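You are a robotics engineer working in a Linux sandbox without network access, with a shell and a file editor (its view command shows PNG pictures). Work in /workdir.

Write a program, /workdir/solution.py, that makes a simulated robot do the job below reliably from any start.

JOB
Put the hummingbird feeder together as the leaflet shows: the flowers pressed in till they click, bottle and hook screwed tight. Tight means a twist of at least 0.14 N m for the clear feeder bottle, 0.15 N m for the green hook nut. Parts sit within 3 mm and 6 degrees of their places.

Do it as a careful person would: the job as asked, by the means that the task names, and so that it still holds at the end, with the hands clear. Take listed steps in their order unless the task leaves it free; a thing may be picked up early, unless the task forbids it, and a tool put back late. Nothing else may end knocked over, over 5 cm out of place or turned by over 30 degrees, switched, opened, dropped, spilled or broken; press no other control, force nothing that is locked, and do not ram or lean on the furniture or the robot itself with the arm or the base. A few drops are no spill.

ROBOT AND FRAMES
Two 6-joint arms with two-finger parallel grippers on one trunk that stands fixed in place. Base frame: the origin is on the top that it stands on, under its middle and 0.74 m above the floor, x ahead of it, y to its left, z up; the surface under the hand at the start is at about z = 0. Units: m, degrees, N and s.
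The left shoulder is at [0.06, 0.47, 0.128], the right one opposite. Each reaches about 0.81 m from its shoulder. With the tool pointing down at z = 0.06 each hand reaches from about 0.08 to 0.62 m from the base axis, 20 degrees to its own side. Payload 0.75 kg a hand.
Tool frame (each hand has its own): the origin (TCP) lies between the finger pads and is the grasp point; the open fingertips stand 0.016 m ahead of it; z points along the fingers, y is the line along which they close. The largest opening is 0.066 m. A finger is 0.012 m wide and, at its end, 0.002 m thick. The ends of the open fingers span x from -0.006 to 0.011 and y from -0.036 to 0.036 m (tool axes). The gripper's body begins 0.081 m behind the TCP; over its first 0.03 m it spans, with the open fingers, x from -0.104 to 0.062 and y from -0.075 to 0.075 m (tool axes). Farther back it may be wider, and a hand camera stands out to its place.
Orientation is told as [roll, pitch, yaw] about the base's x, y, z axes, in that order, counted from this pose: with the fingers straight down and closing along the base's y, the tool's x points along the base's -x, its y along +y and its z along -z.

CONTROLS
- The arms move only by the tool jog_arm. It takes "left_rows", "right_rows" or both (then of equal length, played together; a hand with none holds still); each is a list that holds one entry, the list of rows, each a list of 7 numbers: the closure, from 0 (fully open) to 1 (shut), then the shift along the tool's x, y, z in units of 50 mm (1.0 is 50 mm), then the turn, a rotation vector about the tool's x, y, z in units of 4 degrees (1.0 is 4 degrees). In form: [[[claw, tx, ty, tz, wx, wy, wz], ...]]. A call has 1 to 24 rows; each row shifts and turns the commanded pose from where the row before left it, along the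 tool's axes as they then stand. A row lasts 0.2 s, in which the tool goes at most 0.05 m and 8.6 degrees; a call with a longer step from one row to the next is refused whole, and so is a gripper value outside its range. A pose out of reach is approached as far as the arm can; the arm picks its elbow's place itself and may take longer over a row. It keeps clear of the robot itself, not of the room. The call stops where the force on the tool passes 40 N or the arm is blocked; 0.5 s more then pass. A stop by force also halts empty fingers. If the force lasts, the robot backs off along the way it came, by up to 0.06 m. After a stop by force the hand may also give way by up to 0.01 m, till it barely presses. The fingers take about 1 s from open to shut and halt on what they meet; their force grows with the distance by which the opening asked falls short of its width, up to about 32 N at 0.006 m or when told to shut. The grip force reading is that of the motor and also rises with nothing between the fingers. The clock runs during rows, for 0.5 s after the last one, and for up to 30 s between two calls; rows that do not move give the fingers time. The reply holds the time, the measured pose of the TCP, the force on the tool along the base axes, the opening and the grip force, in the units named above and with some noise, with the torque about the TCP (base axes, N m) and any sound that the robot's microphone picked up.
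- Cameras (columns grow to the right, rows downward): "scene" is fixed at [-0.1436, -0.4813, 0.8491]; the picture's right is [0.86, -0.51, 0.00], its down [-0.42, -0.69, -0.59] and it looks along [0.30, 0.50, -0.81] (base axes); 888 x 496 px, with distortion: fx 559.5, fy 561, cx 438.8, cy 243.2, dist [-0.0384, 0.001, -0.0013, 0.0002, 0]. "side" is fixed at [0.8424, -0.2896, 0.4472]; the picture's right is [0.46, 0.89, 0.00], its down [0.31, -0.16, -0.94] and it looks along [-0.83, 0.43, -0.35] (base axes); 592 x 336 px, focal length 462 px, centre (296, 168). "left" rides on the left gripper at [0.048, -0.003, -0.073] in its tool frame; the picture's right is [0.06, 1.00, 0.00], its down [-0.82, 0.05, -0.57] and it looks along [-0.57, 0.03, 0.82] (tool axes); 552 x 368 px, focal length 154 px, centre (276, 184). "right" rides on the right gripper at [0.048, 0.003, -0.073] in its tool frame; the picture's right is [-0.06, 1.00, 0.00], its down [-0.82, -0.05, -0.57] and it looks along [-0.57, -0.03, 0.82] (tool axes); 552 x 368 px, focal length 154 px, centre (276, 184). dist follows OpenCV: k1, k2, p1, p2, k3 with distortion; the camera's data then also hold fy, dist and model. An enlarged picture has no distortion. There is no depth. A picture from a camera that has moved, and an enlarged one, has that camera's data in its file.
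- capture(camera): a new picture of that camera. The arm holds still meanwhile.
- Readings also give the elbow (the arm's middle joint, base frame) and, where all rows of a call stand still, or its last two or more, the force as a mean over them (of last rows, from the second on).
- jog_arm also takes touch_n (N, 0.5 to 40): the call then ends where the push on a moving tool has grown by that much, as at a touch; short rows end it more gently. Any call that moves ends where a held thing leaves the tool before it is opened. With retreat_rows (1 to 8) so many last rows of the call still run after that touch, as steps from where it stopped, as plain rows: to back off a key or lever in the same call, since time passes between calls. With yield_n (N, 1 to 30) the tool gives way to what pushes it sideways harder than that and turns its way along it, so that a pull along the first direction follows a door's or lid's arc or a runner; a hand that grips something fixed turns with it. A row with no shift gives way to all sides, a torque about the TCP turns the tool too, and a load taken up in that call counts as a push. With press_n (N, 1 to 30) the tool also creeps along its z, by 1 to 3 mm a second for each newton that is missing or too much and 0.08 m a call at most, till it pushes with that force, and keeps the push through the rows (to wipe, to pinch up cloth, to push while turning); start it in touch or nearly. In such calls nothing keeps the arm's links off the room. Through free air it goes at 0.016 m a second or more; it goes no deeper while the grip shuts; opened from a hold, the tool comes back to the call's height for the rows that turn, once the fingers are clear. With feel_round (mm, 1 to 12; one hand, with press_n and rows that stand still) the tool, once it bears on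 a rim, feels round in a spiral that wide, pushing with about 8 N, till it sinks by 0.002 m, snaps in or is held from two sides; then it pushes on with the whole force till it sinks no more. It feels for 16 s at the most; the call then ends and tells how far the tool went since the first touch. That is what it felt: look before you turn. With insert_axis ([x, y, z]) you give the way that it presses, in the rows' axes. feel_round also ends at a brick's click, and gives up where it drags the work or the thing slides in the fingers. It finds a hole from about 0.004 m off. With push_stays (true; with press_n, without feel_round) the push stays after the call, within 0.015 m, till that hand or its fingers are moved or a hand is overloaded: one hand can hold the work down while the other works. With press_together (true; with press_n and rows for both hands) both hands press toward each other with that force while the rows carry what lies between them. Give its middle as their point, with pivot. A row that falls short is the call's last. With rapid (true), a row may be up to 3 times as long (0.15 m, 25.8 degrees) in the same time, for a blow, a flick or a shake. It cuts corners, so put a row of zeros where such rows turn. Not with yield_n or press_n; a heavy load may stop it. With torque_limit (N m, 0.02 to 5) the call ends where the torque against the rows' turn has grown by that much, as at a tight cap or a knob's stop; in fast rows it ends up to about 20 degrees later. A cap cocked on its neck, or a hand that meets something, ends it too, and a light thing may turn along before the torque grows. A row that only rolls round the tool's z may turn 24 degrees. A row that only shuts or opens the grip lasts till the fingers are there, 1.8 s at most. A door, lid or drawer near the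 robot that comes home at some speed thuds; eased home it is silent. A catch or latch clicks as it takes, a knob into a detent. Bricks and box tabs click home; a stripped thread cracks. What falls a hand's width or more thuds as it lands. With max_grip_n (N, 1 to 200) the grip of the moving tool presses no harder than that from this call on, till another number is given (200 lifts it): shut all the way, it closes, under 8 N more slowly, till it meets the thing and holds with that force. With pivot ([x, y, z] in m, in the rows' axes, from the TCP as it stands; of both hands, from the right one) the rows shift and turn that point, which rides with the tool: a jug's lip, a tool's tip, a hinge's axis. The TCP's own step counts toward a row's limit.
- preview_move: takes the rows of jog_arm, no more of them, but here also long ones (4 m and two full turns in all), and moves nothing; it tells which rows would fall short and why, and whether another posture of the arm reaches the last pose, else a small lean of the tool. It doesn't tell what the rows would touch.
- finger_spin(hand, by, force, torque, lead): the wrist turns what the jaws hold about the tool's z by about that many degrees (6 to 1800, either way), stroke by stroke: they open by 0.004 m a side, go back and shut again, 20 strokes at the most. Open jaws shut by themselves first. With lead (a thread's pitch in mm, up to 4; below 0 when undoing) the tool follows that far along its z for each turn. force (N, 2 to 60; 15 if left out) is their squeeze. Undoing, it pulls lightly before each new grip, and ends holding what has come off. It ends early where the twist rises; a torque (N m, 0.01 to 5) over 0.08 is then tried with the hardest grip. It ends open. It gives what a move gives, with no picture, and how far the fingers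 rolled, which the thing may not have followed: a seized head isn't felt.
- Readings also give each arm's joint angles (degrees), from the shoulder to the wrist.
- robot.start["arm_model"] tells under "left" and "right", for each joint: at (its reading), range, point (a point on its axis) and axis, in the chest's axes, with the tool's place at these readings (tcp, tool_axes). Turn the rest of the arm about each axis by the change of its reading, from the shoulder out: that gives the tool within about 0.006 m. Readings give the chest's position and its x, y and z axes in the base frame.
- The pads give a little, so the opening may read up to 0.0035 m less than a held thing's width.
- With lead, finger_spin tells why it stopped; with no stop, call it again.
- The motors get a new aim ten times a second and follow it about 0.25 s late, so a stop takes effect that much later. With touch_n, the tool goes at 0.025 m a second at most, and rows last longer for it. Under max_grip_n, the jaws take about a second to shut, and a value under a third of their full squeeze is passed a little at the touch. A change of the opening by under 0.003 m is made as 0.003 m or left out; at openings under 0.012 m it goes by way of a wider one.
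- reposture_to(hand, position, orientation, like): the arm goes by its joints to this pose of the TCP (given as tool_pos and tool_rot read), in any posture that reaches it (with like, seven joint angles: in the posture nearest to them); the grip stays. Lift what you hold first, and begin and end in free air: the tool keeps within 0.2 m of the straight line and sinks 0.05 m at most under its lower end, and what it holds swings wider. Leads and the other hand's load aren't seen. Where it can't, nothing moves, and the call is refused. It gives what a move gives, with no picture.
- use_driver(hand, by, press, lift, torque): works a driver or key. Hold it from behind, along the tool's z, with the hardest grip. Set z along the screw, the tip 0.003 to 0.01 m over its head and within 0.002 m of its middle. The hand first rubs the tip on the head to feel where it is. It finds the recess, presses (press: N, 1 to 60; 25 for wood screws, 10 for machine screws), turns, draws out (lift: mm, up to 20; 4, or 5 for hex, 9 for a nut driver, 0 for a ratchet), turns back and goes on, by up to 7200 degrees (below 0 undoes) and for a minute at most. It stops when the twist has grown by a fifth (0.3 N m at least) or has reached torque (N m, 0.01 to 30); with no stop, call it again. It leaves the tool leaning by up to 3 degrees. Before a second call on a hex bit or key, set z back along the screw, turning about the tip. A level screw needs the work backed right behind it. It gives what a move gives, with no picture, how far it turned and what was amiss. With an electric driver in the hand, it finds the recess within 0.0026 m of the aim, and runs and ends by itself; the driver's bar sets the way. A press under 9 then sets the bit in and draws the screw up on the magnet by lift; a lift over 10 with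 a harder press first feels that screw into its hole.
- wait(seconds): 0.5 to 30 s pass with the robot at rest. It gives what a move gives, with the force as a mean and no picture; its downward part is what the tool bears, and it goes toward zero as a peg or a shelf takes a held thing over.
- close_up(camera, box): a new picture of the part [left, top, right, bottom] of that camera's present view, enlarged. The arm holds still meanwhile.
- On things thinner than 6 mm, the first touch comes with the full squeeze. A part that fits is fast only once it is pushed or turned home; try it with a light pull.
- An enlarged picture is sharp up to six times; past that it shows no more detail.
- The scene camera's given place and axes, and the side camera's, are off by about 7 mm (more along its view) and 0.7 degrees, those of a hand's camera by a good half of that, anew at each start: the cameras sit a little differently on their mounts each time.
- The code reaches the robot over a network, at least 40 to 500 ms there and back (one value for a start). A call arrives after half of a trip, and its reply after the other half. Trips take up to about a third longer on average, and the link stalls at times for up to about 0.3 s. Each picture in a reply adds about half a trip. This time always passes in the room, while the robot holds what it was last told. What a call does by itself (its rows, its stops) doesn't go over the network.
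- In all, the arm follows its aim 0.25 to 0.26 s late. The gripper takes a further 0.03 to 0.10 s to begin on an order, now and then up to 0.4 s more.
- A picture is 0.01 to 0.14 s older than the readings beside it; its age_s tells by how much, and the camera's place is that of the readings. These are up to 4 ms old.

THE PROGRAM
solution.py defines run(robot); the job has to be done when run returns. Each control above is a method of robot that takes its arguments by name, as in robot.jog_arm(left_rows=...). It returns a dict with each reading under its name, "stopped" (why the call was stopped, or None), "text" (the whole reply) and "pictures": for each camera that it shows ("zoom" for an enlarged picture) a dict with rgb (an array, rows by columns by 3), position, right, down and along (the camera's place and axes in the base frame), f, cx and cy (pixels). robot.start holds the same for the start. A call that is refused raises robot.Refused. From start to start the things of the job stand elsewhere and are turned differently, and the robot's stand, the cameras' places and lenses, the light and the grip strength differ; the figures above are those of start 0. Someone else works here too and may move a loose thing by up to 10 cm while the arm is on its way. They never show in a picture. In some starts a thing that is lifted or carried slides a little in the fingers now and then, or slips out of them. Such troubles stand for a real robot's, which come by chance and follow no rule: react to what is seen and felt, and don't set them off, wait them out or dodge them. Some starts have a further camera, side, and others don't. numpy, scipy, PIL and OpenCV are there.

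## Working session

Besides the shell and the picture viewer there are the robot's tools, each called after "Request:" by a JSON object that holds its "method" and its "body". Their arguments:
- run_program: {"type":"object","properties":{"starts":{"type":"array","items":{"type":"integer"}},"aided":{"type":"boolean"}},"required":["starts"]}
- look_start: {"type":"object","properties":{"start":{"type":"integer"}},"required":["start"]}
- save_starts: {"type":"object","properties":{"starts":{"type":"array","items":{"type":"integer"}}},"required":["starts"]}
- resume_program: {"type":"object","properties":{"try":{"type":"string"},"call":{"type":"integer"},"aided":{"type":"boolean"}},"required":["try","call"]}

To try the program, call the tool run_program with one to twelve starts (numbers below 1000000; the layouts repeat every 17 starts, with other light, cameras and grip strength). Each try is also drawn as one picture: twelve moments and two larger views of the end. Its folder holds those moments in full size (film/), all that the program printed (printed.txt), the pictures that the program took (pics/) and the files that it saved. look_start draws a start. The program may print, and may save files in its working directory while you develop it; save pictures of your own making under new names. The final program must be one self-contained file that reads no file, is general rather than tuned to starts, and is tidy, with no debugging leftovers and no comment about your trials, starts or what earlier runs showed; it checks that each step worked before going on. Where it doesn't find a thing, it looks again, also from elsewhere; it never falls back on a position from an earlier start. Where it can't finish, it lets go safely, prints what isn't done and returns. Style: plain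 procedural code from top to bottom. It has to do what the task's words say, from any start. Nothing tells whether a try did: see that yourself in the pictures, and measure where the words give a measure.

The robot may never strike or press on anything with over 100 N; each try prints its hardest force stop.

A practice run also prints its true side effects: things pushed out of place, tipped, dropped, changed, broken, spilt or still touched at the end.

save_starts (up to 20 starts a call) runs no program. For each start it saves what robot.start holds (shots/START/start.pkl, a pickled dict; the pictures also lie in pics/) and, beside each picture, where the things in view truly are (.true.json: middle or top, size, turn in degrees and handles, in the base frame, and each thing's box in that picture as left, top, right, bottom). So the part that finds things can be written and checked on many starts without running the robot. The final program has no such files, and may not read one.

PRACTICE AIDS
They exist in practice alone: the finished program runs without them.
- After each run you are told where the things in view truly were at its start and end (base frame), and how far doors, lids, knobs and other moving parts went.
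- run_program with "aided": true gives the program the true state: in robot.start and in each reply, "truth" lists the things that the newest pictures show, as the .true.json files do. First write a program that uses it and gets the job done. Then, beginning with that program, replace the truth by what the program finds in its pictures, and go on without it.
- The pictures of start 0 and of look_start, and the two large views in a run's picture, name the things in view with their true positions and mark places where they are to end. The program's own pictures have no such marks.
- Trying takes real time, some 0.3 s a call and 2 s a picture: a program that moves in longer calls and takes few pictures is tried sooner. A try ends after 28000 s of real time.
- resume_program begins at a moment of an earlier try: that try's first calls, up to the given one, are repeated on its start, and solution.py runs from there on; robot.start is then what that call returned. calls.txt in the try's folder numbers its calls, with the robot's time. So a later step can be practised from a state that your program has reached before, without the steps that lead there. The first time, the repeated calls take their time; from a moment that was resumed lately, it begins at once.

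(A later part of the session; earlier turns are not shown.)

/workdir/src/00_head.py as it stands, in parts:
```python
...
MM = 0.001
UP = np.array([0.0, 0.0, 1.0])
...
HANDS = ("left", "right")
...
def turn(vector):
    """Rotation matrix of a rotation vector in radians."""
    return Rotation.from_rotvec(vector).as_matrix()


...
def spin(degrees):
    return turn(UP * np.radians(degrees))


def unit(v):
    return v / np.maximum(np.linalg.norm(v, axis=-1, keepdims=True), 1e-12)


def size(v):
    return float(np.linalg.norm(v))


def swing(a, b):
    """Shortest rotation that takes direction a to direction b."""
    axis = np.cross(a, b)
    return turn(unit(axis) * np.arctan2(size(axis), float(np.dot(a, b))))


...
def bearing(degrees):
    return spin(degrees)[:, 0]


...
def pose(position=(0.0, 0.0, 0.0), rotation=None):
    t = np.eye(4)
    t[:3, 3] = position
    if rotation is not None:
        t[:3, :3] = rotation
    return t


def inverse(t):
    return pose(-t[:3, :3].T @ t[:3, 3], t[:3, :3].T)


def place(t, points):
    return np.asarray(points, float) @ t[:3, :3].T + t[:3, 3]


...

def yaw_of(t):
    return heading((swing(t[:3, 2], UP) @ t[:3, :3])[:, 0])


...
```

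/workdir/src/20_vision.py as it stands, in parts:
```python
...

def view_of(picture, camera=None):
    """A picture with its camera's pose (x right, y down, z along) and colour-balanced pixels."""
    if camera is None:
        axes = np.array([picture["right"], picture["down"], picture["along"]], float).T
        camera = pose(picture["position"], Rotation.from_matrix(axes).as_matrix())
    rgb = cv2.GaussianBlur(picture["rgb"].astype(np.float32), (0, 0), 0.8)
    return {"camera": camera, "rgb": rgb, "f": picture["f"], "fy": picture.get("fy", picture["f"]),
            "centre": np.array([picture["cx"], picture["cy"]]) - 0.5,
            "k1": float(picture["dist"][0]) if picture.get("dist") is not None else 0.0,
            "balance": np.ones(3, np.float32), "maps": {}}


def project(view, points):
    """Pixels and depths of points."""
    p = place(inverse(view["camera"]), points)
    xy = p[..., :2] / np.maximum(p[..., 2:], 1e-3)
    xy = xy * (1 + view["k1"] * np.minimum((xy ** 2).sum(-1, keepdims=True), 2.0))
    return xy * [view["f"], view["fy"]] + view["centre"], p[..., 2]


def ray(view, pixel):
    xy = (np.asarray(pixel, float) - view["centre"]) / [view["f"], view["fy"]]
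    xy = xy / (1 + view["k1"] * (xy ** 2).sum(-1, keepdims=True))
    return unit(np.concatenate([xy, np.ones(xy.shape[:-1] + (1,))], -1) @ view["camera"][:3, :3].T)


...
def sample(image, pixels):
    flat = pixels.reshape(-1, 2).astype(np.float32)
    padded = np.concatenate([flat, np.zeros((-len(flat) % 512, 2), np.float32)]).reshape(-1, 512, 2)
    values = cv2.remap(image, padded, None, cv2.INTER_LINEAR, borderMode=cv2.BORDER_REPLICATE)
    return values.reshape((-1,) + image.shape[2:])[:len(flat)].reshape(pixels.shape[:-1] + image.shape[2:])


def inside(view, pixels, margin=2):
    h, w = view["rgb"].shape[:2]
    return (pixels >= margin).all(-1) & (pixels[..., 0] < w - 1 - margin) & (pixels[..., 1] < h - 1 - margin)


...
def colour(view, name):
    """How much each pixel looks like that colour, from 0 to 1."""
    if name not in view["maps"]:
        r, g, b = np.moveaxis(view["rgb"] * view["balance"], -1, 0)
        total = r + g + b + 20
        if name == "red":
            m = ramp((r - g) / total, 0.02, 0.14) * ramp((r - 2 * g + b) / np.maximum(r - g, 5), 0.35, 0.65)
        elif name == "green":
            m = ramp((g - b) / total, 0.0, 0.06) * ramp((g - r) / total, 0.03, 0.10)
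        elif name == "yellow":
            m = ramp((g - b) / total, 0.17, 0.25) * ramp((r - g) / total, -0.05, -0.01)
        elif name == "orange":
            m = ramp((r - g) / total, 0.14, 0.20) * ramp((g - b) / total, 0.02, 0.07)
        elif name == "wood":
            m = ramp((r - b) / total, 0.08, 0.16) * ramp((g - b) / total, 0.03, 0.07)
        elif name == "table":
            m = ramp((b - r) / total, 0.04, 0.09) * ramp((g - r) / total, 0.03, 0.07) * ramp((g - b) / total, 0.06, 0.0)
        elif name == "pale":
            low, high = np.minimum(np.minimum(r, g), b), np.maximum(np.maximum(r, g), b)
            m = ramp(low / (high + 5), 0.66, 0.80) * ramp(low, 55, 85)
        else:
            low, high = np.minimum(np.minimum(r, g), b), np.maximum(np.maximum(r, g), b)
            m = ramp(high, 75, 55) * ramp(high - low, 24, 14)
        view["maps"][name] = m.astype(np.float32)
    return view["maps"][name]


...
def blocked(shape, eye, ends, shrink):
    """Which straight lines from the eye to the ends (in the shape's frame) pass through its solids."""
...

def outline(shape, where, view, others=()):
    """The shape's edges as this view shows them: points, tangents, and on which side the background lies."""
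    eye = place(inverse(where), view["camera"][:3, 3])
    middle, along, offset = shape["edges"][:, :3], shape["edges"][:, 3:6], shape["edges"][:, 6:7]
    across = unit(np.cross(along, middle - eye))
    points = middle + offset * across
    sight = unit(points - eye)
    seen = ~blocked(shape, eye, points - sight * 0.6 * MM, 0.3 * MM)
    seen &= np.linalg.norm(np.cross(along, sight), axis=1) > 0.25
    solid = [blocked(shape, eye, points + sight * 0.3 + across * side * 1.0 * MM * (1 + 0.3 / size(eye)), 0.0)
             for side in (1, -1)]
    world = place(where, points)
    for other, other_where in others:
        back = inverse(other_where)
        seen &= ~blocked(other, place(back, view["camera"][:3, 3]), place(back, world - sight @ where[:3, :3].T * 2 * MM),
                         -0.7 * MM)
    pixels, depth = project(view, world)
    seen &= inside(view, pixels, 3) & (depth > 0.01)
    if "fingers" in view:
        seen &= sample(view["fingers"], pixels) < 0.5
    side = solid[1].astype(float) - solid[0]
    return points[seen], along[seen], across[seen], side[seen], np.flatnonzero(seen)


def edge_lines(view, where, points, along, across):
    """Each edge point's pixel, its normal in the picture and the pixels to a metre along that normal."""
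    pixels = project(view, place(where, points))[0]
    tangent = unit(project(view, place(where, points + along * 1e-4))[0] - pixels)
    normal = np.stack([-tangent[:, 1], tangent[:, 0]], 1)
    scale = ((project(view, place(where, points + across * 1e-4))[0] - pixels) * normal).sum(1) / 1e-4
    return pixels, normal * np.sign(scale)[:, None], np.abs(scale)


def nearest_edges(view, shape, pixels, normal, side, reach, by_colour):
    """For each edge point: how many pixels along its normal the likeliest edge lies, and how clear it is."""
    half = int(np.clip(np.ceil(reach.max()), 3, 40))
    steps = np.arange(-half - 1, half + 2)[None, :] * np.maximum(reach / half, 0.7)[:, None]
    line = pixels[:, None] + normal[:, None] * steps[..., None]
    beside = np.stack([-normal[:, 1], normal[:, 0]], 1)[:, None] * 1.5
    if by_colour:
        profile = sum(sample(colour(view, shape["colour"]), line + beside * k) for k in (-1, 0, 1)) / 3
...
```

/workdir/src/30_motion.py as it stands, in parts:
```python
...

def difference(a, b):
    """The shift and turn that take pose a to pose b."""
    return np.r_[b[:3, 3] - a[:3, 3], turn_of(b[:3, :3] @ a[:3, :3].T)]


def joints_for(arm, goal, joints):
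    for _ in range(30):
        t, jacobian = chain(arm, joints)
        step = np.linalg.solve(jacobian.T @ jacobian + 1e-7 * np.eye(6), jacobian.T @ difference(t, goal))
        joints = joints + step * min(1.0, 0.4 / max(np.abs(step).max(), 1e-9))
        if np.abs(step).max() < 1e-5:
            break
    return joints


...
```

View /workdir/pics/a.png

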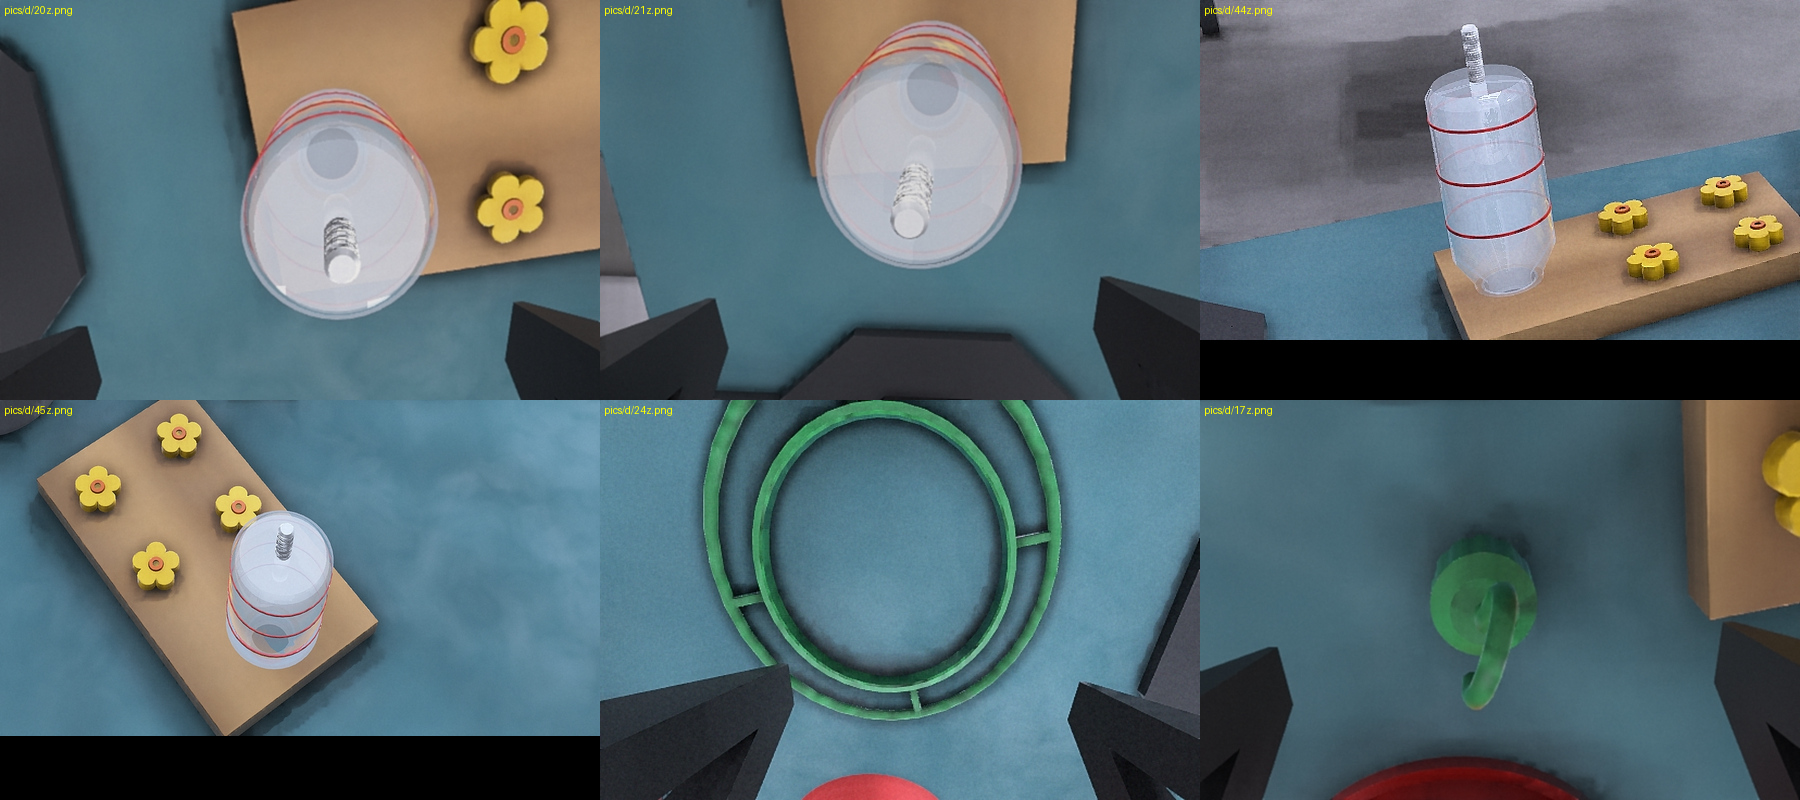

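```bash
cd /workdir
cat > src/10_models.py <<'E'

# ---------------------------------------------------------------- the parts' shapes, in millimetres
#
# An edge is a point, its tangent, the signed radius of the tube that it outlines, and its kind.
# A solid is an upright tube: x, y, foot, top, outer and inner radius.
# A mark is a circle on which a colour is expected (weight over 0) or not expected: colour, radius, height, weight.

STEP, RED_LINE, SEEN_THROUGH = 0, 1, 2


def rim(radius, z, count, x=0.0, y=0.0, tube=0.0, arc=(0.0, 360.0), kind=STEP):
    angles = np.radians(np.linspace(*arc, count, endpoint=False) + 1.0)
    return [[x + radius * np.cos(a), y + radius * np.sin(a), z, -np.sin(a), np.cos(a), 0.0, side, kind]
            for a in angles for side in {tube, -tube}]


def rod(a, b, radius, count):
    a, b = np.array(a, float), np.array(b, float)
    return [[*(a + (b - a) * (k + 0.5) / count), *unit(b - a), side, STEP]
            for k in range(count) for side in {radius, -radius}]


def shape_of(name, edges, solids, marks, **facts):
    return {"name": name, "edges": np.array(edges, float) * [MM, MM, MM, 1, 1, 1, MM, 1],
            "solids": np.array(solids, float) * MM, "marks": marks, "colour": marks[0][0], **facts}


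def dish_shape():
    edges = (rim(58, 0, 100) + rim(58, 6, 100) + rim(54, 23, 100) + rim(51, 26, 100) + rim(18, 40, 50)
             + rim(14.65, 40, 50) + rim(18, 26, 40) + rod((0, 0, 6), (0, 0, 23), 54, 6) + rod((0, 0, 26), (0, 0, 40), 18, 5))
    solids = [(0, 0, 0, 6, 58, -1), (0, 0, 0, 23, 54, -1), (0, 0, 0, 26, 51, -1), (0, 0, 0, 40, 18, 14.65)]
    for x, y, _ in SOCKETS / MM:
        edges += rim(7.5, 35, 24, x, y) + rim(4.7, 35, 20, x, y) + rim(7.5, 26, 20, x, y) + rod((x, y, 26), (x, y, 35), 7.5, 3)
        solids.append((x, y, 0, 35, 7.5, 4.7))
    marks = [("red", 26, 26, 0.4), ("red", 47, 22, 0.6), ("red", 74, 12, -0.7), ("pale", 74, 12, -0.5)]
    return shape_of("dish", edges, solids, marks, period=90, yaw_step=3, rest=0.0, level=(0.3, 0.7 * MM))


def ring_shape():
    edges = rim(58.6, 14, 100) + rim(55.7, 14, 100) + rim(58.6, 0, 100) + rim(55.7, 0, 100) + rim(79, 3.1, 100, tube=3.0)
    for k in range(4):
        edges += rod(bearing(90 * k) * 61 + UP * 3, bearing(90 * k) * 74 + UP * 3, 2.6, 9)
    solids = [(0, 0, 0, 14, 58.6, 55.7), (0, 0, 1.0, 5.2, 81.3, 76.7)]
    marks = [("green", 57, 10, 0.6), ("green", 79, 4, 0.6), ("green", 38, 0, -0.6), ("green", 95, 0, -0.6)]
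    return shape_of("ring", edges, solids, marks, period=90, yaw_step=1.8, rest=0.0, level=(0.4, 1.0 * MM))


def flower_shape():
    edges = rim(4.0, 17, 24) + rim(1.8, 17, 12) + rim(4.4, 15.3, 24)
    solids = [(0, 0, 8, 17, 4.0, 1.8), (0, 0, 8, 15.3, 8.5, -1)]
    for angle in range(0, 360, 72):
        x, y, _ = bearing(angle) * 8.5
        arc = (angle - 90, angle + 90)
        edges += rim(5.5, 15.3, 18, x, y, arc=arc) + rim(5.5, 8, 18, x, y, arc=arc) + rod((x, y, 8), (x, y, 15.3), 5.5, 4)
        solids.append((x, y, 8, 15.3, 5.5, -1))
    marks = [("yellow", 9, 14, 1.0), ("yellow", 23, 11, -0.8), ("pale", 23, 11, -0.4)]
    return shape_of("flower", edges, solids, marks, period=72, yaw_step=6, rest=0.010, level=(None, 2.0 * MM))


def bottle_shape():
    edges = (rim(26, 127.4, 80) + rim(22, 133.4, 60) + rim(26, 35, 50) + rim(3.2, 160, 20)
             + rod((0, 0, 35), (0, 0, 127.4), 26, 25) + rod((0, 0, 135), (0, 0, 159), 3.95, 10))
    for z in (55, 85, 115):
        edges += rim(26.2, z, 90, kind=RED_LINE)
    solids = [(0, 0, 35, 127.4, 26, -1), (0, 0, 20, 133.4, 22, -1), (0, 0, 0, 30, 14, -1), (0, 0, 0, 160, 3.95, -1)]
    marks = [("pale", 15, 60, 0.3), ("pale", 15, 95, 0.3), ("pale", 15, 128, 0.4), ("pale", 46, 100, -0.8)]
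    return shape_of("bottle", edges, solids, marks, period=0, rest=0.006, level=(0.8, 2.0 * MM))


def roof_shape():
    edges = (rim(61, 0, 150) + rim(26, 20, 40) + rim(11, 33.7, 40) + rim(11, 20, 40) + rim(4.3, 33.7, 24)
             + rod((0, 0, 20), (0, 0, 33.7), 11, 5))
    solids = [(0, 0, 0, 33.7, 11, 4.3)] + [(0, 0, -0.5, 2.5 * k + 0.01, 61 - 4.375 * k, 4.3) for k in range(9)]
    marks = [("red", 26, 20, 0.4), ("red", 52, 5, 0.6), ("red", 73, 2, -0.7), ("pale", 73, 2, -0.5)]
    return shape_of("roof", edges, solids, marks, period=0, rest=0.0, level=(0.5, 1.2 * MM))


def nut_shape():
    edges = rim(12.5, 0, 50) + rim(12.5, 15, 50) + rim(8, 19, 30) + rod((0, 0, 0), (0, 0, 15), 12.5, 8)
    solids = [(0, 0, 0, 15, 12.5, -1), (0, 0, 0, 19, 8, -1)]
    for a in np.radians(np.linspace(-10, 200, 24)):
        edges += [[10.8 * np.cos(a), 0, 38 + 10.8 * np.sin(a), -np.sin(a), 0, np.cos(a), side, STEP] for side in (2.3, -2.3)]
    for a in np.radians(np.linspace(-15, 250, 30)):
        solids.append((10.8 * np.cos(a), 0, 36.5 + 10.8 * np.sin(a), 39.5 + 10.8 * np.sin(a), 1.7, -1))
    marks = [("green", 4, 14, 0.4), ("green", 9, 9, 0.6), ("green", 30, 6, -1.0), ("pale", 30, 6, -0.6)]
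    return shape_of("nut", edges, solids, marks, period=180, yaw_step=7.5, rest=0.0, level=(None, 2.0 * MM))


SOCKETS = np.array([bearing(45 + 90 * k) * 39 + UP * 35 for k in range(4)]) * MM
DISH, RING, FLOWER, BOTTLE, ROOF, NUT = (dish_shape(), ring_shape(), flower_shape(), bottle_shape(), roof_shape(),
                                         nut_shape())
E
python3 - <<'E'
s=open('/workdir/src/20_vision.py').read()
a=s.index('def outline('); 
s=s[:a]+'''def outline(shape, where, view, others=()):
    """The edges that this view shows, in the shape's frame, and on which side of each the background lies."""
    eye = place(inverse(where), view["camera"][:3, 3])
    middle, along, offset, kind = np.split(shape["edges"], [3, 6, 7], axis=1)
    across = unit(np.cross(along, middle - eye))
    points = middle + offset * across
    sight = unit(points - eye)
    seen = ~blocked(shape, eye, points - sight * 0.6 * MM, 0.3 * MM) | (kind[:, 0] == SEEN_THROUGH)
    seen &= np.linalg.norm(np.cross(along, sight), axis=1) > 0.25
    pixels, depth = project(view, place(where, points))
    seen &= inside(view, pixels, 3) & (depth > 0.01) & (sample(view["hidden"], pixels) < 0.5)
    for other, other_where in others:
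        into = inverse(other_where) @ where
        seen &= ~blocked(other, place(into, eye), place(into, points - sight * 2 * MM), -0.7 * MM)
    points, along, across, sight, kind = [a[seen] for a in (points, along, across, sight, kind[:, 0])]
    solid = [blocked(shape, eye, points + sight * 0.3 + across * side * MM * (1 + 0.3 / size(eye)), 0.0) for side in (1, -1)]
    return {"points": points, "along": along, "across": across, "kind": kind,
            "side": (solid[1].astype(float) - solid[0]) * (kind == STEP)}


def edge_lines(view, where, edges):
    """Each edge's pixel, its normal in the picture and the pixels to a metre along that normal."""
    pixels, ahead, beside = [project(view, place(where, edges["points"] + step * 1e-4))[0]
                             for step in (0.0, edges["along"], edges["across"])]
    normal = unit(ahead - pixels)[:, ::-1] * [-1, 1]
    scale = ((beside - pixels) * normal).sum(1) / 1e-4
    return pixels, normal * np.sign(scale)[:, None], np.abs(scale)


def nearest_edges(view, edges, pixels, normal, reach, tint=None):
    """How many pixels along its normal each edge seems to lie, and how clear it is there."""
    half = int(np.clip(np.ceil(reach.max()), 4, 40))
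    steps = np.arange(-half - 1, half + 2)[None, :] * np.maximum(reach / half, 0.7)[:, None]
    line = pixels[:, None] + normal[:, None] * steps[..., None]
    beside = (normal[:, ::-1] * [-1, 1])[:, None] * 1.5
    profile = sum(sample(colour(view, tint) if tint else view["root"], line + beside * k) for k in (-1, 0, 1)) / 3
    if tint:
        strength = np.maximum((profile[:, :-2] - profile[:, 2:]) * edges["side"][:, None], 0) * 4
    else:
        redness = profile[:, 1:-1, 0] - profile[:, 1:-1, 1]
        strength = np.where(edges["kind"][:, None] == RED_LINE, (redness - redness.min(1, keepdims=True)) * 0.7,
                            np.linalg.norm(profile[:, :-2] - profile[:, 2:], axis=-1) * 1.6)
    valid = inside(view, line[:, 2:-2]) & (sample(view["hidden"], line[:, 2:-2]) < 0.5)
    mid, before, after = strength[:, 1:-1], strength[:, :-2], strength[:, 2:]
    peak = (mid >= before) & (mid > after) & valid & (mid > 0.3)
    shift = 0.5 * (before - after) / np.minimum(before - 2 * mid + after, -1e-6)
    spots = steps[:, 2:-2] + np.clip(shift, -0.5, 0.5) * (steps[:, 1:2] - steps[:, :1])
    merit = peak * np.minimum(mid, 2.0) * np.exp(-2.0 * (spots / np.maximum(reach, 2.5)[:, None]) ** 2)
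    best = (np.arange(len(pixels)), merit.argmax(1))
    return spots[best], np.minimum(mid[best], 1.0) * peak[best]


def nudge(where, step):
    return pose(where[:3, 3] + step[:3], turn(step[3:]) @ where[:3, :3])


def pull_onto_edges(view, where, edges, reach, prior, slack, tint=None):
    """Move a pose till the edges lie on the picture's. Returns it and the share of edges that match.

    slack tells how far the pose may be from the prior: metres along and degrees about the axes of the view's frame.
    """
    stiff = 1 / np.r_[slack[:3], np.radians(slack[3:])] ** 2
    for _ in range(4):
        pixels, normal, scale = edge_lines(view, where, edges)
        gap, clear = nearest_edges(view, edges, pixels, normal, reach * scale, tint)
        slopes = np.stack([((project(view, place(nudge(where, e * 1e-5), edges["points"]))[0] - pixels) * normal).sum(1)
                           for e in np.eye(6)], 1) / 1e-5
        spread = np.maximum(0.35 * reach * scale, 0.7)
        step = np.zeros(6)
        for width in (2.5, 1.5, 1.0):
            weight = 0.1 * clear / (1 + ((gap - slopes @ step) / (spread * width)) ** 2) ** 2 / spread ** 2
            step = np.linalg.solve(slopes.T @ (slopes * weight[:, None]) + np.diag(stiff),
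                                   slopes.T @ (gap * weight) + stiff * difference(where, prior))
        where = nudge(where, step)
    return where, float(np.mean((clear > 0.4) & (np.abs(gap - slopes @ step) < np.maximum(0.3 * MM * scale, 0.9))))


def fit(shape, where, view, reaches, slack, others=(), prior=None, by_colour=False):
    """Fit a shape to the picture, searching less and less far; by_colour uses only the outline of its colour."""
    prior, share = where if prior is None else prior, 0.0
    for reach in reaches:
        edges = outline(shape, where, view, others)
        if by_colour:
            edges = {key: value[edges["side"] != 0] for key, value in edges.items()}
        if len(edges["points"]) < 20:
            return where, 0.0
        where, share = pull_onto_edges(view, where, edges, reach * MM, prior, slack, shape["colour"] if by_colour else None)
    return where, share


def edge_support(shape, where, view, others=()):
    """Mean clearness of the picture's edges right on the shape's edges."""
    edges = outline(shape, where, view, others)
    if len(edges["points"]) < 20:
        return 0.0
    pixels, normal, scale = edge_lines(view, where, edges)
    gap, clear = nearest_edges(view, edges, pixels, normal, 1.5 * MM * scale)
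    return float(np.mean(clear * np.exp(-(gap / np.maximum(0.9 * MM * scale, 1.0)) ** 2)))


def fit_afresh(shape, where, view, slack, others=()):
    """Fit a shape whose place is known to a centimetre and whose yaw is not known."""
    rough = fit(shape, where, view, (10, 5), slack, others, by_colour=True)[0]
    if shape["period"]:
        turned = [rough @ pose(rotation=spin(a)) for a in np.arange(0, shape["period"], shape["yaw_step"])]
        if shape is FLOWER or shape is NUT:
            turned = [fit(shape, t, view, (3,), slack, others, by_colour=True)[0] for t in turned[::2]]
        rough = max(turned, key=lambda t: edge_support(shape, t, view, others))
    prior = pose(where[:3, 3], swing(rough[:3, 2], where[:3, 2]) @ rough[:3, :3])
    return fit(shape, rough, view, (3, 1.5, 1), slack, others, prior)


def likely_places(shape, view, middle, reach, z, count=3):
    """The places on the level z round a middle where the picture's colours best suit the shape, with their scores."""
    pitch = 3 * MM if reach < 0.2 else 4 * MM
    steps = np.arange(-reach, reach + pitch / 2, pitch)
    grid = np.stack(np.broadcast_arrays(middle[0] + steps[:, None], middle[1] + steps[None, :], z), -1)
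    score = np.zeros(grid.shape[:2], np.float32)
    for tint, radius, height, weight in shape["marks"]:
        pixels, depth = project(view, grid + UP * height * MM)
        shown = inside(view, pixels) & (depth > 0.02) & (sample(view["hidden"], pixels) < 0.5)
        circle = np.zeros((2 * int(radius * MM / pitch) + 5,) * 2, np.float32)
        distance = np.hypot(*(np.indices(circle.shape) - len(circle) // 2)) * pitch
        circle[:] = np.maximum(1 - np.abs(distance - radius * MM) / pitch, 0)
        found, counted = [cv2.filter2D(np.float32(a), -1, circle / circle.sum(), borderType=cv2.BORDER_CONSTANT)
                          for a in (sample(colour(view, tint), pixels) * shown, shown)]
        score += weight * found / np.maximum(counted, 0.6)
    places = []
    for _ in range(count):
        at = np.unravel_index(score.argmax(), score.shape)
        places.append((float(score[at]), grid[at]))
        score[np.linalg.norm(grid - grid[at], axis=-1) < max(0.035, shape["solids"][:, 4].max())] = -1
    return places
'''
a=s.index('def view_of('); b=s.index('def project(')
s=s[:a]+'''def camera_of(picture):
    axes = np.array([picture["right"], picture["down"], picture["along"]], float).T
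    return pose(picture["position"], Rotation.from_matrix(axes).as_matrix())


def view_of(picture, camera, balance=1.0):
    """A picture with its camera's pose (x right, y down, z along)."""
    rgb = cv2.GaussianBlur(picture["rgb"].astype(np.float32), (0, 0), 0.8)
    return {"camera": camera, "rgb": np.float32(rgb * balance), "root": np.sqrt(rgb + 10), "colours": {},
            "focal": np.array([picture["f"], picture.get("fy", picture["f"])]),
            "centre": np.array([picture["cx"], picture["cy"]]) - 0.5, "hidden": np.zeros(rgb.shape[:2], np.float32),
            "k1": float(picture["dist"][0]) if picture.get("dist") is not None else 0.0}


def balance_of(picture):
    """Gains that take away the camera's colour cast, judged by the teal table top."""
    rgb = picture["rgb"].reshape(-1, 3).astype(float) + 1
    table = rgb[(rgb[:, 1:].min(1) > 1.15 * rgb[:, 0]) & (rgb[:, 2] > 0.8 * rgb[:, 1]) & (rgb[:, 1] > 40)]
    if len(table) < 0.03 * len(rgb):
        return np.ones(3)
    gains = np.array([0.63, 1.0, 1.11]) / np.median(table / table[:, 1:2], axis=0)
    return np.clip(gains ** [0.6, 1.0, 1.0], 0.75, 1.3)


'''+s[b:]
s=s.replace('xy * [view["f"], view["fy"]] + view["centre"]','xy * view["focal"] + view["centre"]').replace('/ [view["f"], view["fy"]]','/ view["focal"]')
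s=s.replace('view["maps"]','view["colours"]').replace('view["rgb"] * view["balance"]','view["rgb"]')
open('/workdir/src/20_vision.py','w').write(s)
h=open('/workdir/src/00_head.py').read()
m=open('/workdir/src/30_motion.py').read()
a=m.index('def difference('); b=m.index('def joints_for(')
h=h.replace('def yaw_of(',m[a:b]+'def yaw_of(')
open('/workdir/src/00_head.py','w').write(h); open('/workdir/src/30_motion.py','w').write(m[:a]+m[b:])
E
cat > tools/dev.py <<'E'
import pickle,json,glob,sys,os
for _f in sorted(glob.glob('/workdir/src/[0-9]*.py')): exec(compile(open(_f).read(),_f,'exec'))
np.set_printoptions(precision=2,suppress=True,linewidth=200)
def draw(shape,where,view,img=None,col=(255,255,255),others=(),k=1.5):
    if img is None: img=cv2.resize(np.clip(view['rgb'],0,255).astype(np.uint8),None,fx=k,fy=k,interpolation=cv2.INTER_CUBIC)
    e=outline(shape,where,view,others); px=project(view,place(where,e['points']))[0]
    for q,sd,kd in zip(px,e['side'],e['kind']): cv2.circle(img,(int((q[0]+.5)*k),int((q[1]+.5)*k)),1,(0,255,255) if sd else (0,0,255) if kd else col,-1)
    return img
def sheet(ims,path,cols=3,w=600):
    ims=[cv2.resize(i,(w,int(w*2/3))) if abs(i.shape[1]/i.shape[0]-1.5)<.02 else np.vstack([cv2.resize(i,(w,int(w*i.shape[0]/i.shape[1]))),np.zeros((int(w*2/3)-int(w*i.shape[0]/i.shape[1]),w,3),np.uint8)]) for i in ims]
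    while len(ims)%cols: ims.append(ims[0]*0)
    cv2.imwrite(path,np.vstack([np.hstack(ims[i:i+cols]) for i in range(0,len(ims),cols)])[...,::-1])
SH={'dish':DISH,'ring':RING,'flower':FLOWER,'bottle':BOTTLE,'roof':ROOF,'nut':NUT}
def kind_of(name):
    for k in ('dish','ring','flower','bottle','roof','nut'):
        if k in name and 'board' not in name and 'leaflet' not in name: return k
E
cat > /tmp/t1.py <<'E'
exec(open('/workdir/tools/dev.py').read())
import collections
res=collections.defaultdict(list)
for s in range(17):
    st=pickle.load(open(f'/workdir/shots/{s}/start.pkl','rb'))
    T={}
    for f in glob.glob(f'/workdir/shots/{s}/pics/*.true.json'):
        j=json.load(open(f))
        for t in (j if isinstance(j,list) else j.get('things',j)): T[t['name']]=t
    if s==0: print(list(T))
    p=st['pictures']['scene']; v=view_of(p,camera_of(p),balance_of(p)); line=f'{s:2d} {balance_of(p)} '
    for k,sh in SH.items():
        t0=time.time(); c=likely_places(sh,v,(0.15,0),0.42,sh['rest'],5 if k=='flower' else 3)
        tr=[np.array(t['centre'][:2]) for n,t in T.items() if kind_of(n)==k]
        line+=f'| {k} '+' '.join(f"{sc:.2f}{'*' if tr and min(size(x[:2]-q) for q in tr)<0.03 else ''}" for sc,x in c)
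    print(line)
print(time.time()-t0)
E
python3 /tmp/t1.py
```

```text
['red feeder dish', 'green perch ring', 'red feeder roof', 'yellow feeder flower', 'clear feeder bottle', 'green hook nut', 'leaflet', 'drying board']
 0 [0.97 1.   0.95] | dish 1.00* 1.00 0.28| ring 0.75* 0.11 0.10| flower 0.57 0.53 0.39* 0.38 0.00| bottle 0.96* 0.63 0.62| roof 1.00* 1.00 0.25| nut 0.97* 0.72 0.66
 1 [0.9  1.   1.03] | dish 0.98* 0.97 0.41| ring 0.76* 0.15 0.10| flower 0.47 0.31 0.25 0.22* 0.00| bottle 0.80 0.79* 0.76| roof 0.99* 0.95 0.36| nut 0.97* 0.82 0.74
 2 [0.94 1.   1.02] | dish 1.00* 1.00 0.30| ring 0.78* 0.16 0.13| flower 0.76 0.65 0.61 0.43* 0.00| bottle 0.99* 0.59 0.56| roof 1.00 1.00* 0.29| nut 0.94* 0.73 0.70
 3 [0.92 1.   1.06] | dish 1.00* 0.61 0.30| ring 0.99* 0.20 0.17| flower 0.93* 0.82 0.77 0.74 0.01| bottle 0.85* 0.68 0.68| roof 1.00 0.57* 0.31| nut 0.98* 0.66 0.60
 4 [0.92 1.   1.1 ] | dish 1.00* 0.61 0.39| ring 1.07* 0.15 0.13| flower 0.92* 0.90 0.56 0.00 0.00| bottle 0.85 0.71* 0.70| roof 0.99 0.59* 0.36| nut 0.94* 0.69 0.68
 5 [0.93 1.   1.1 ] | dish 1.00* 1.00 0.29| ring 0.65* 0.14 0.11| flower 0.55 0.48 0.39* 0.36 0.00| bottle 0.96* 0.57 0.57| roof 1.00 1.00 0.25| nut 0.94* 0.84 0.72
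 6 [0.97 1.   1.03] | dish 1.00* 0.62 0.33| ring 1.09* 0.16 0.11| flower 0.99 0.96* 0.95 0.93 0.11| bottle 0.86* 0.66 0.65| roof 1.00 0.61* 0.26| nut 1.00* 0.69 0.60
 7 [0.94 1.   1.09] | dish 1.00* 0.99 0.32| ring 0.94* 0.16 0.11| flower 0.60* 0.48 0.34 0.27 0.00| bottle 0.84* 0.70 0.64| roof 1.00 0.96* 0.29| nut 0.96* 0.74 0.73
 8 [0.93 1.   1.04] | dish 1.00 0.99 0.35| ring 0.79* 0.16 0.12| flower 0.30* 0.28 0.22 0.21 0.00| bottle 0.84 0.78* 0.65| roof 0.99* 0.99 0.33| nut 0.96 0.82 0.70
 9 [0.92 1.   1.07] | dish 1.00* 0.99 0.34| ring 0.74* 0.19 0.12| flower 0.36 0.35* 0.35 0.31 0.00| bottle 0.84* 0.70 0.70| roof 1.00 1.00* 0.31| nut 0.93* 0.83 0.65
10 [0.93 1.   1.02] | dish 1.00* 1.00 0.29| ring 0.64* 0.14 0.10| flower 0.65 0.35 0.27 0.10* 0.00| bottle 0.88* 0.74 0.70| roof 1.00 1.00* 0.27| nut 0.92* 0.83 0.73
11 [0.93 1.   1.06] | dish 1.00 1.00* 0.45| ring 1.12* 0.13 0.12| flower 0.93 0.80 0.50 0.19* 0.02| bottle 0.68 0.66 0.61| roof 1.00* 1.00 0.42| nut 0.94* 0.68 0.64
12 [0.94 1.   1.08] | dish 1.00* 1.00 0.28| ring 0.63* 0.21 0.15| flower 0.56 0.51 0.21 0.18* 0.00| bottle 0.99* 0.67 0.66| roof 1.00 1.00* 0.27| nut 0.96* 0.74 0.68
13 [0.92 1.   1.07] | dish 1.00* 0.97 0.32| ring 0.89* 0.14 0.14| flower 0.40 0.32 0.32 0.13* 0.00| bottle 0.85* 0.76 0.73| roof 0.99 0.98 0.30| nut 0.95* 0.79 0.69
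14 [0.87 1.   1.13] | dish 0.99* 0.98 0.32| ring 0.63* 0.18 0.14| flower 0.56* 0.46 0.45 0.39 0.00| bottle 0.84* 0.77 0.70| roof 0.99* 0.99 0.29| nut 0.96* 0.86 0.57
15 [0.91 1.   1.08] | dish 1.00* 0.98 0.35| ring 1.12* 0.15 0.12| flower 0.91* 0.85 0.51 0.41 0.00| bottle 0.82 0.71 0.70| roof 1.00 0.92* 0.34| nut 0.95* 0.66 0.62
16 [0.93 1.   1.01] | dish 1.00 0.98* 0.49| ring 1.09* 0.18 0.16| flower 0.92 0.90 0.08 0.00 0.00| bottle 0.74 0.71 0.66| roof 1.00* 0.96 0.44| nut 0.97* 0.70 0.69
0.02055525779724121
```

```bash
cd /workdir && cat >> tools/dev.py <<'E'
def truth_of(s):
    T=[]
    for f in sorted(glob.glob(f'/workdir/shots/{s}/pics/*.true.json')):
        j=json.load(open(f))
        for t in (j if isinstance(j,list) else j.get('things',j)):
            if not any(t['name']==u['name'] and size(np.array(t['centre'])-u['centre'])<.005 for u in T): T.append(t)
    return T
E
cat > /tmp/t2.py <<'E'
exec(open('/workdir/tools/dev.py').read())
for s in range(17):
    st=pickle.load(open(f'/workdir/shots/{s}/start.pkl','rb')); T=truth_of(s)
    g=lambda k:[np.array(t['centre'][:2]) for t in T if kind_of(t['name'])==k]
    sh={h:place(pose(st['chest position'],np.array(st['chest axes']).T),st['arm_model'][h]['point'][1]) for h in HANDS}
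    d=g('dish')[0]; lf=[t for t in T if 'leaflet' in t['name']][0]; bd=[t for t in T if 'board' in t['name']][0]
    print(s,'dish',d,'dist L,R %.3f %.3f'%(size(d-sh['left'][:2]),size(d-sh['right'][:2])),'nut',g('nut'),'roof',g('roof'),'board',bd['centre'][:2],bd['yaw'],'leaf',lf['centre'][:2],lf['yaw'],np.round(sh['right'],3))
E
python3 /tmp/t2.py | sed 's/array//g'
```

```text
0 dish [0.17 0.01] dist L,R 0.469 0.496 nut [([ 0.15, -0.09])] roof [([0.23, 0.21])] board [0.051, -0.183] -85.0 leaf [0.449, 0.256] -80.0 [ 0.06 -0.47  0.13]
1 dish [ 0.17 -0.07] dist L,R 0.549 0.416 nut [([ 0.27, -0.21])] roof [([0.23, 0.15])] board [0.102, -0.259] -93.0 leaf [0.413, 0.161] -86.0 [ 0.06 -0.47  0.13]
2 dish [0.15 0.05] dist L,R 0.430 0.526 nut [([ 0.13, -0.07])] roof [([0.24, 0.28])] board [0.035, -0.251] -89.0 leaf [0.455, 0.188] -85.0 [ 0.06 -0.47  0.13]
3 dish [0.16 0.04] dist L,R 0.439 0.523 nut [([ 0.2 , -0.11])] roof [([0.27, 0.25])] board [0.045, -0.229] -84.0 leaf [0.471, 0.346] -86.0 [ 0.06 -0.47  0.13]
4 dish [0.15 0.06] dist L,R 0.423 0.536 nut [([ 0.07, -0.11])] roof [([0.25, 0.22])] board [0.071, -0.249] -65.0 leaf [0.48, 0.265] -84.0 [ 0.06 -0.47  0.13]
5 dish [0.15 0.01] dist L,R 0.471 0.488 nut [([ 0.29, -0.03])] roof [([0.22, 0.24])] board [0.107, -0.27] -87.0 leaf [0.44, 0.179] -95.0 [ 0.06 -0.47  0.13]Traceback (most recent call last):
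  File "/tmp/t2.py", line 6, in <module>
    d=g('dish')[0]; lf=[t for t in T if 'leaflet' in t['name']][0]; bd=[t for t in T if 'board' in t['name']][0]
                       ~~~~~~~~~~~~~~~~~~~~~~~~~~~~~~~~~~~~~~~~^^^
IndexError: list index out of range
```

```bash
cd /workdir && sed -i "s/lf=\[t for t in T if 'leaflet' in t\['name'\]\]\[0\]/lf=([t for t in T if 'leaflet' in t['name']]+[dict(centre=[0,0],yaw=0)])[0]/" /tmp/t2.py && python3 /tmp/t2.py | sed 's/array//g' | tail -11
```

```text
6 dish [0.15 0.1 ] dist L,R 0.376 0.581 nut [([0.07, 0.22])] roof [([ 0.02, -0.12])] board [0.196, 0.298] 64.0 leaf [0, 0] 0 [ 0.06 -0.47  0.13]
7 dish [0.14 0.02] dist L,R 0.462 0.494 nut [([ 0.21, -0.1 ])] roof [([0.23, 0.28])] board [0.053, -0.196] -83.0 leaf [0.429, 0.174] -98.0 [ 0.06 -0.47  0.13]
8 dish [0.15 0.04] dist L,R 0.441 0.517 nut [([ 0.27, -0.08])] roof [([0.23, 0.24])] board [0.062, -0.187] -64.0 leaf [0.433, 0.296] -91.0 [ 0.06 -0.47  0.13]
9 dish [0.14 0.04] dist L,R 0.437 0.517 nut [([ 0.22, -0.14])] roof [([0.24, 0.21])] board [0.045, -0.163] -94.0 leaf [0.492, 0.186] -92.0 [ 0.06 -0.47  0.13]
10 dish [0.15 0.03] dist L,R 0.451 0.508 nut [([ 0.18, -0.08])] roof [([0.22, 0.23])] board [0.08, -0.182] -94.0 leaf [0.451, 0.199] -79.0 [ 0.06 -0.47  0.13]
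11 dish [0.18 0.  ] dist L,R 0.485 0.487 nut [([ 0.28, -0.14])] roof [([0.22, 0.19])] board [0.071, -0.184] -85.0 leaf [0.431, 0.064] -83.0 [ 0.06 -0.47  0.13]
12 dish [0.14 0.06] dist L,R 0.419 0.534 nut [([ 0.27, -0.09])] roof [([0.23, 0.25])] board [0.04, -0.17] -118.0 leaf [0.412, 0.262] -91.0 [ 0.06 -0.47  0.13]
13 dish [0.17 0.01] dist L,R 0.475 0.488 nut [([ 0.21, -0.1 ])] roof [([0.22, 0.24])] board [0.05, -0.244] -111.0 leaf [0.396, 0.167] -91.0 [ 0.06 -0.47  0.13]
14 dish [0.14 0.03] dist L,R 0.444 0.509 nut [([0.28, 0.  ])] roof [([0.26, 0.27])] board [0.063, -0.247] -82.0 leaf [0.471, 0.283] -92.0 [ 0.06 -0.47  0.13]
15 dish [0.14 0.05] dist L,R 0.429 0.526 nut [([ 0.25, -0.16])] roof [([0.23, 0.21])] board [0.087, -0.235] -83.0 leaf [0.466, 0.207] -86.0 [ 0.06 -0.47  0.13]
16 dish [0.17 0.05] dist L,R 0.433 0.535 nut [([ 0.2 , -0.17])] roof [([0.24, 0.24])] board [0.054, -0.185] -87.0 leaf [0.435, 0.145] -92.0 [ 0.06 -0.47  0.13]
```

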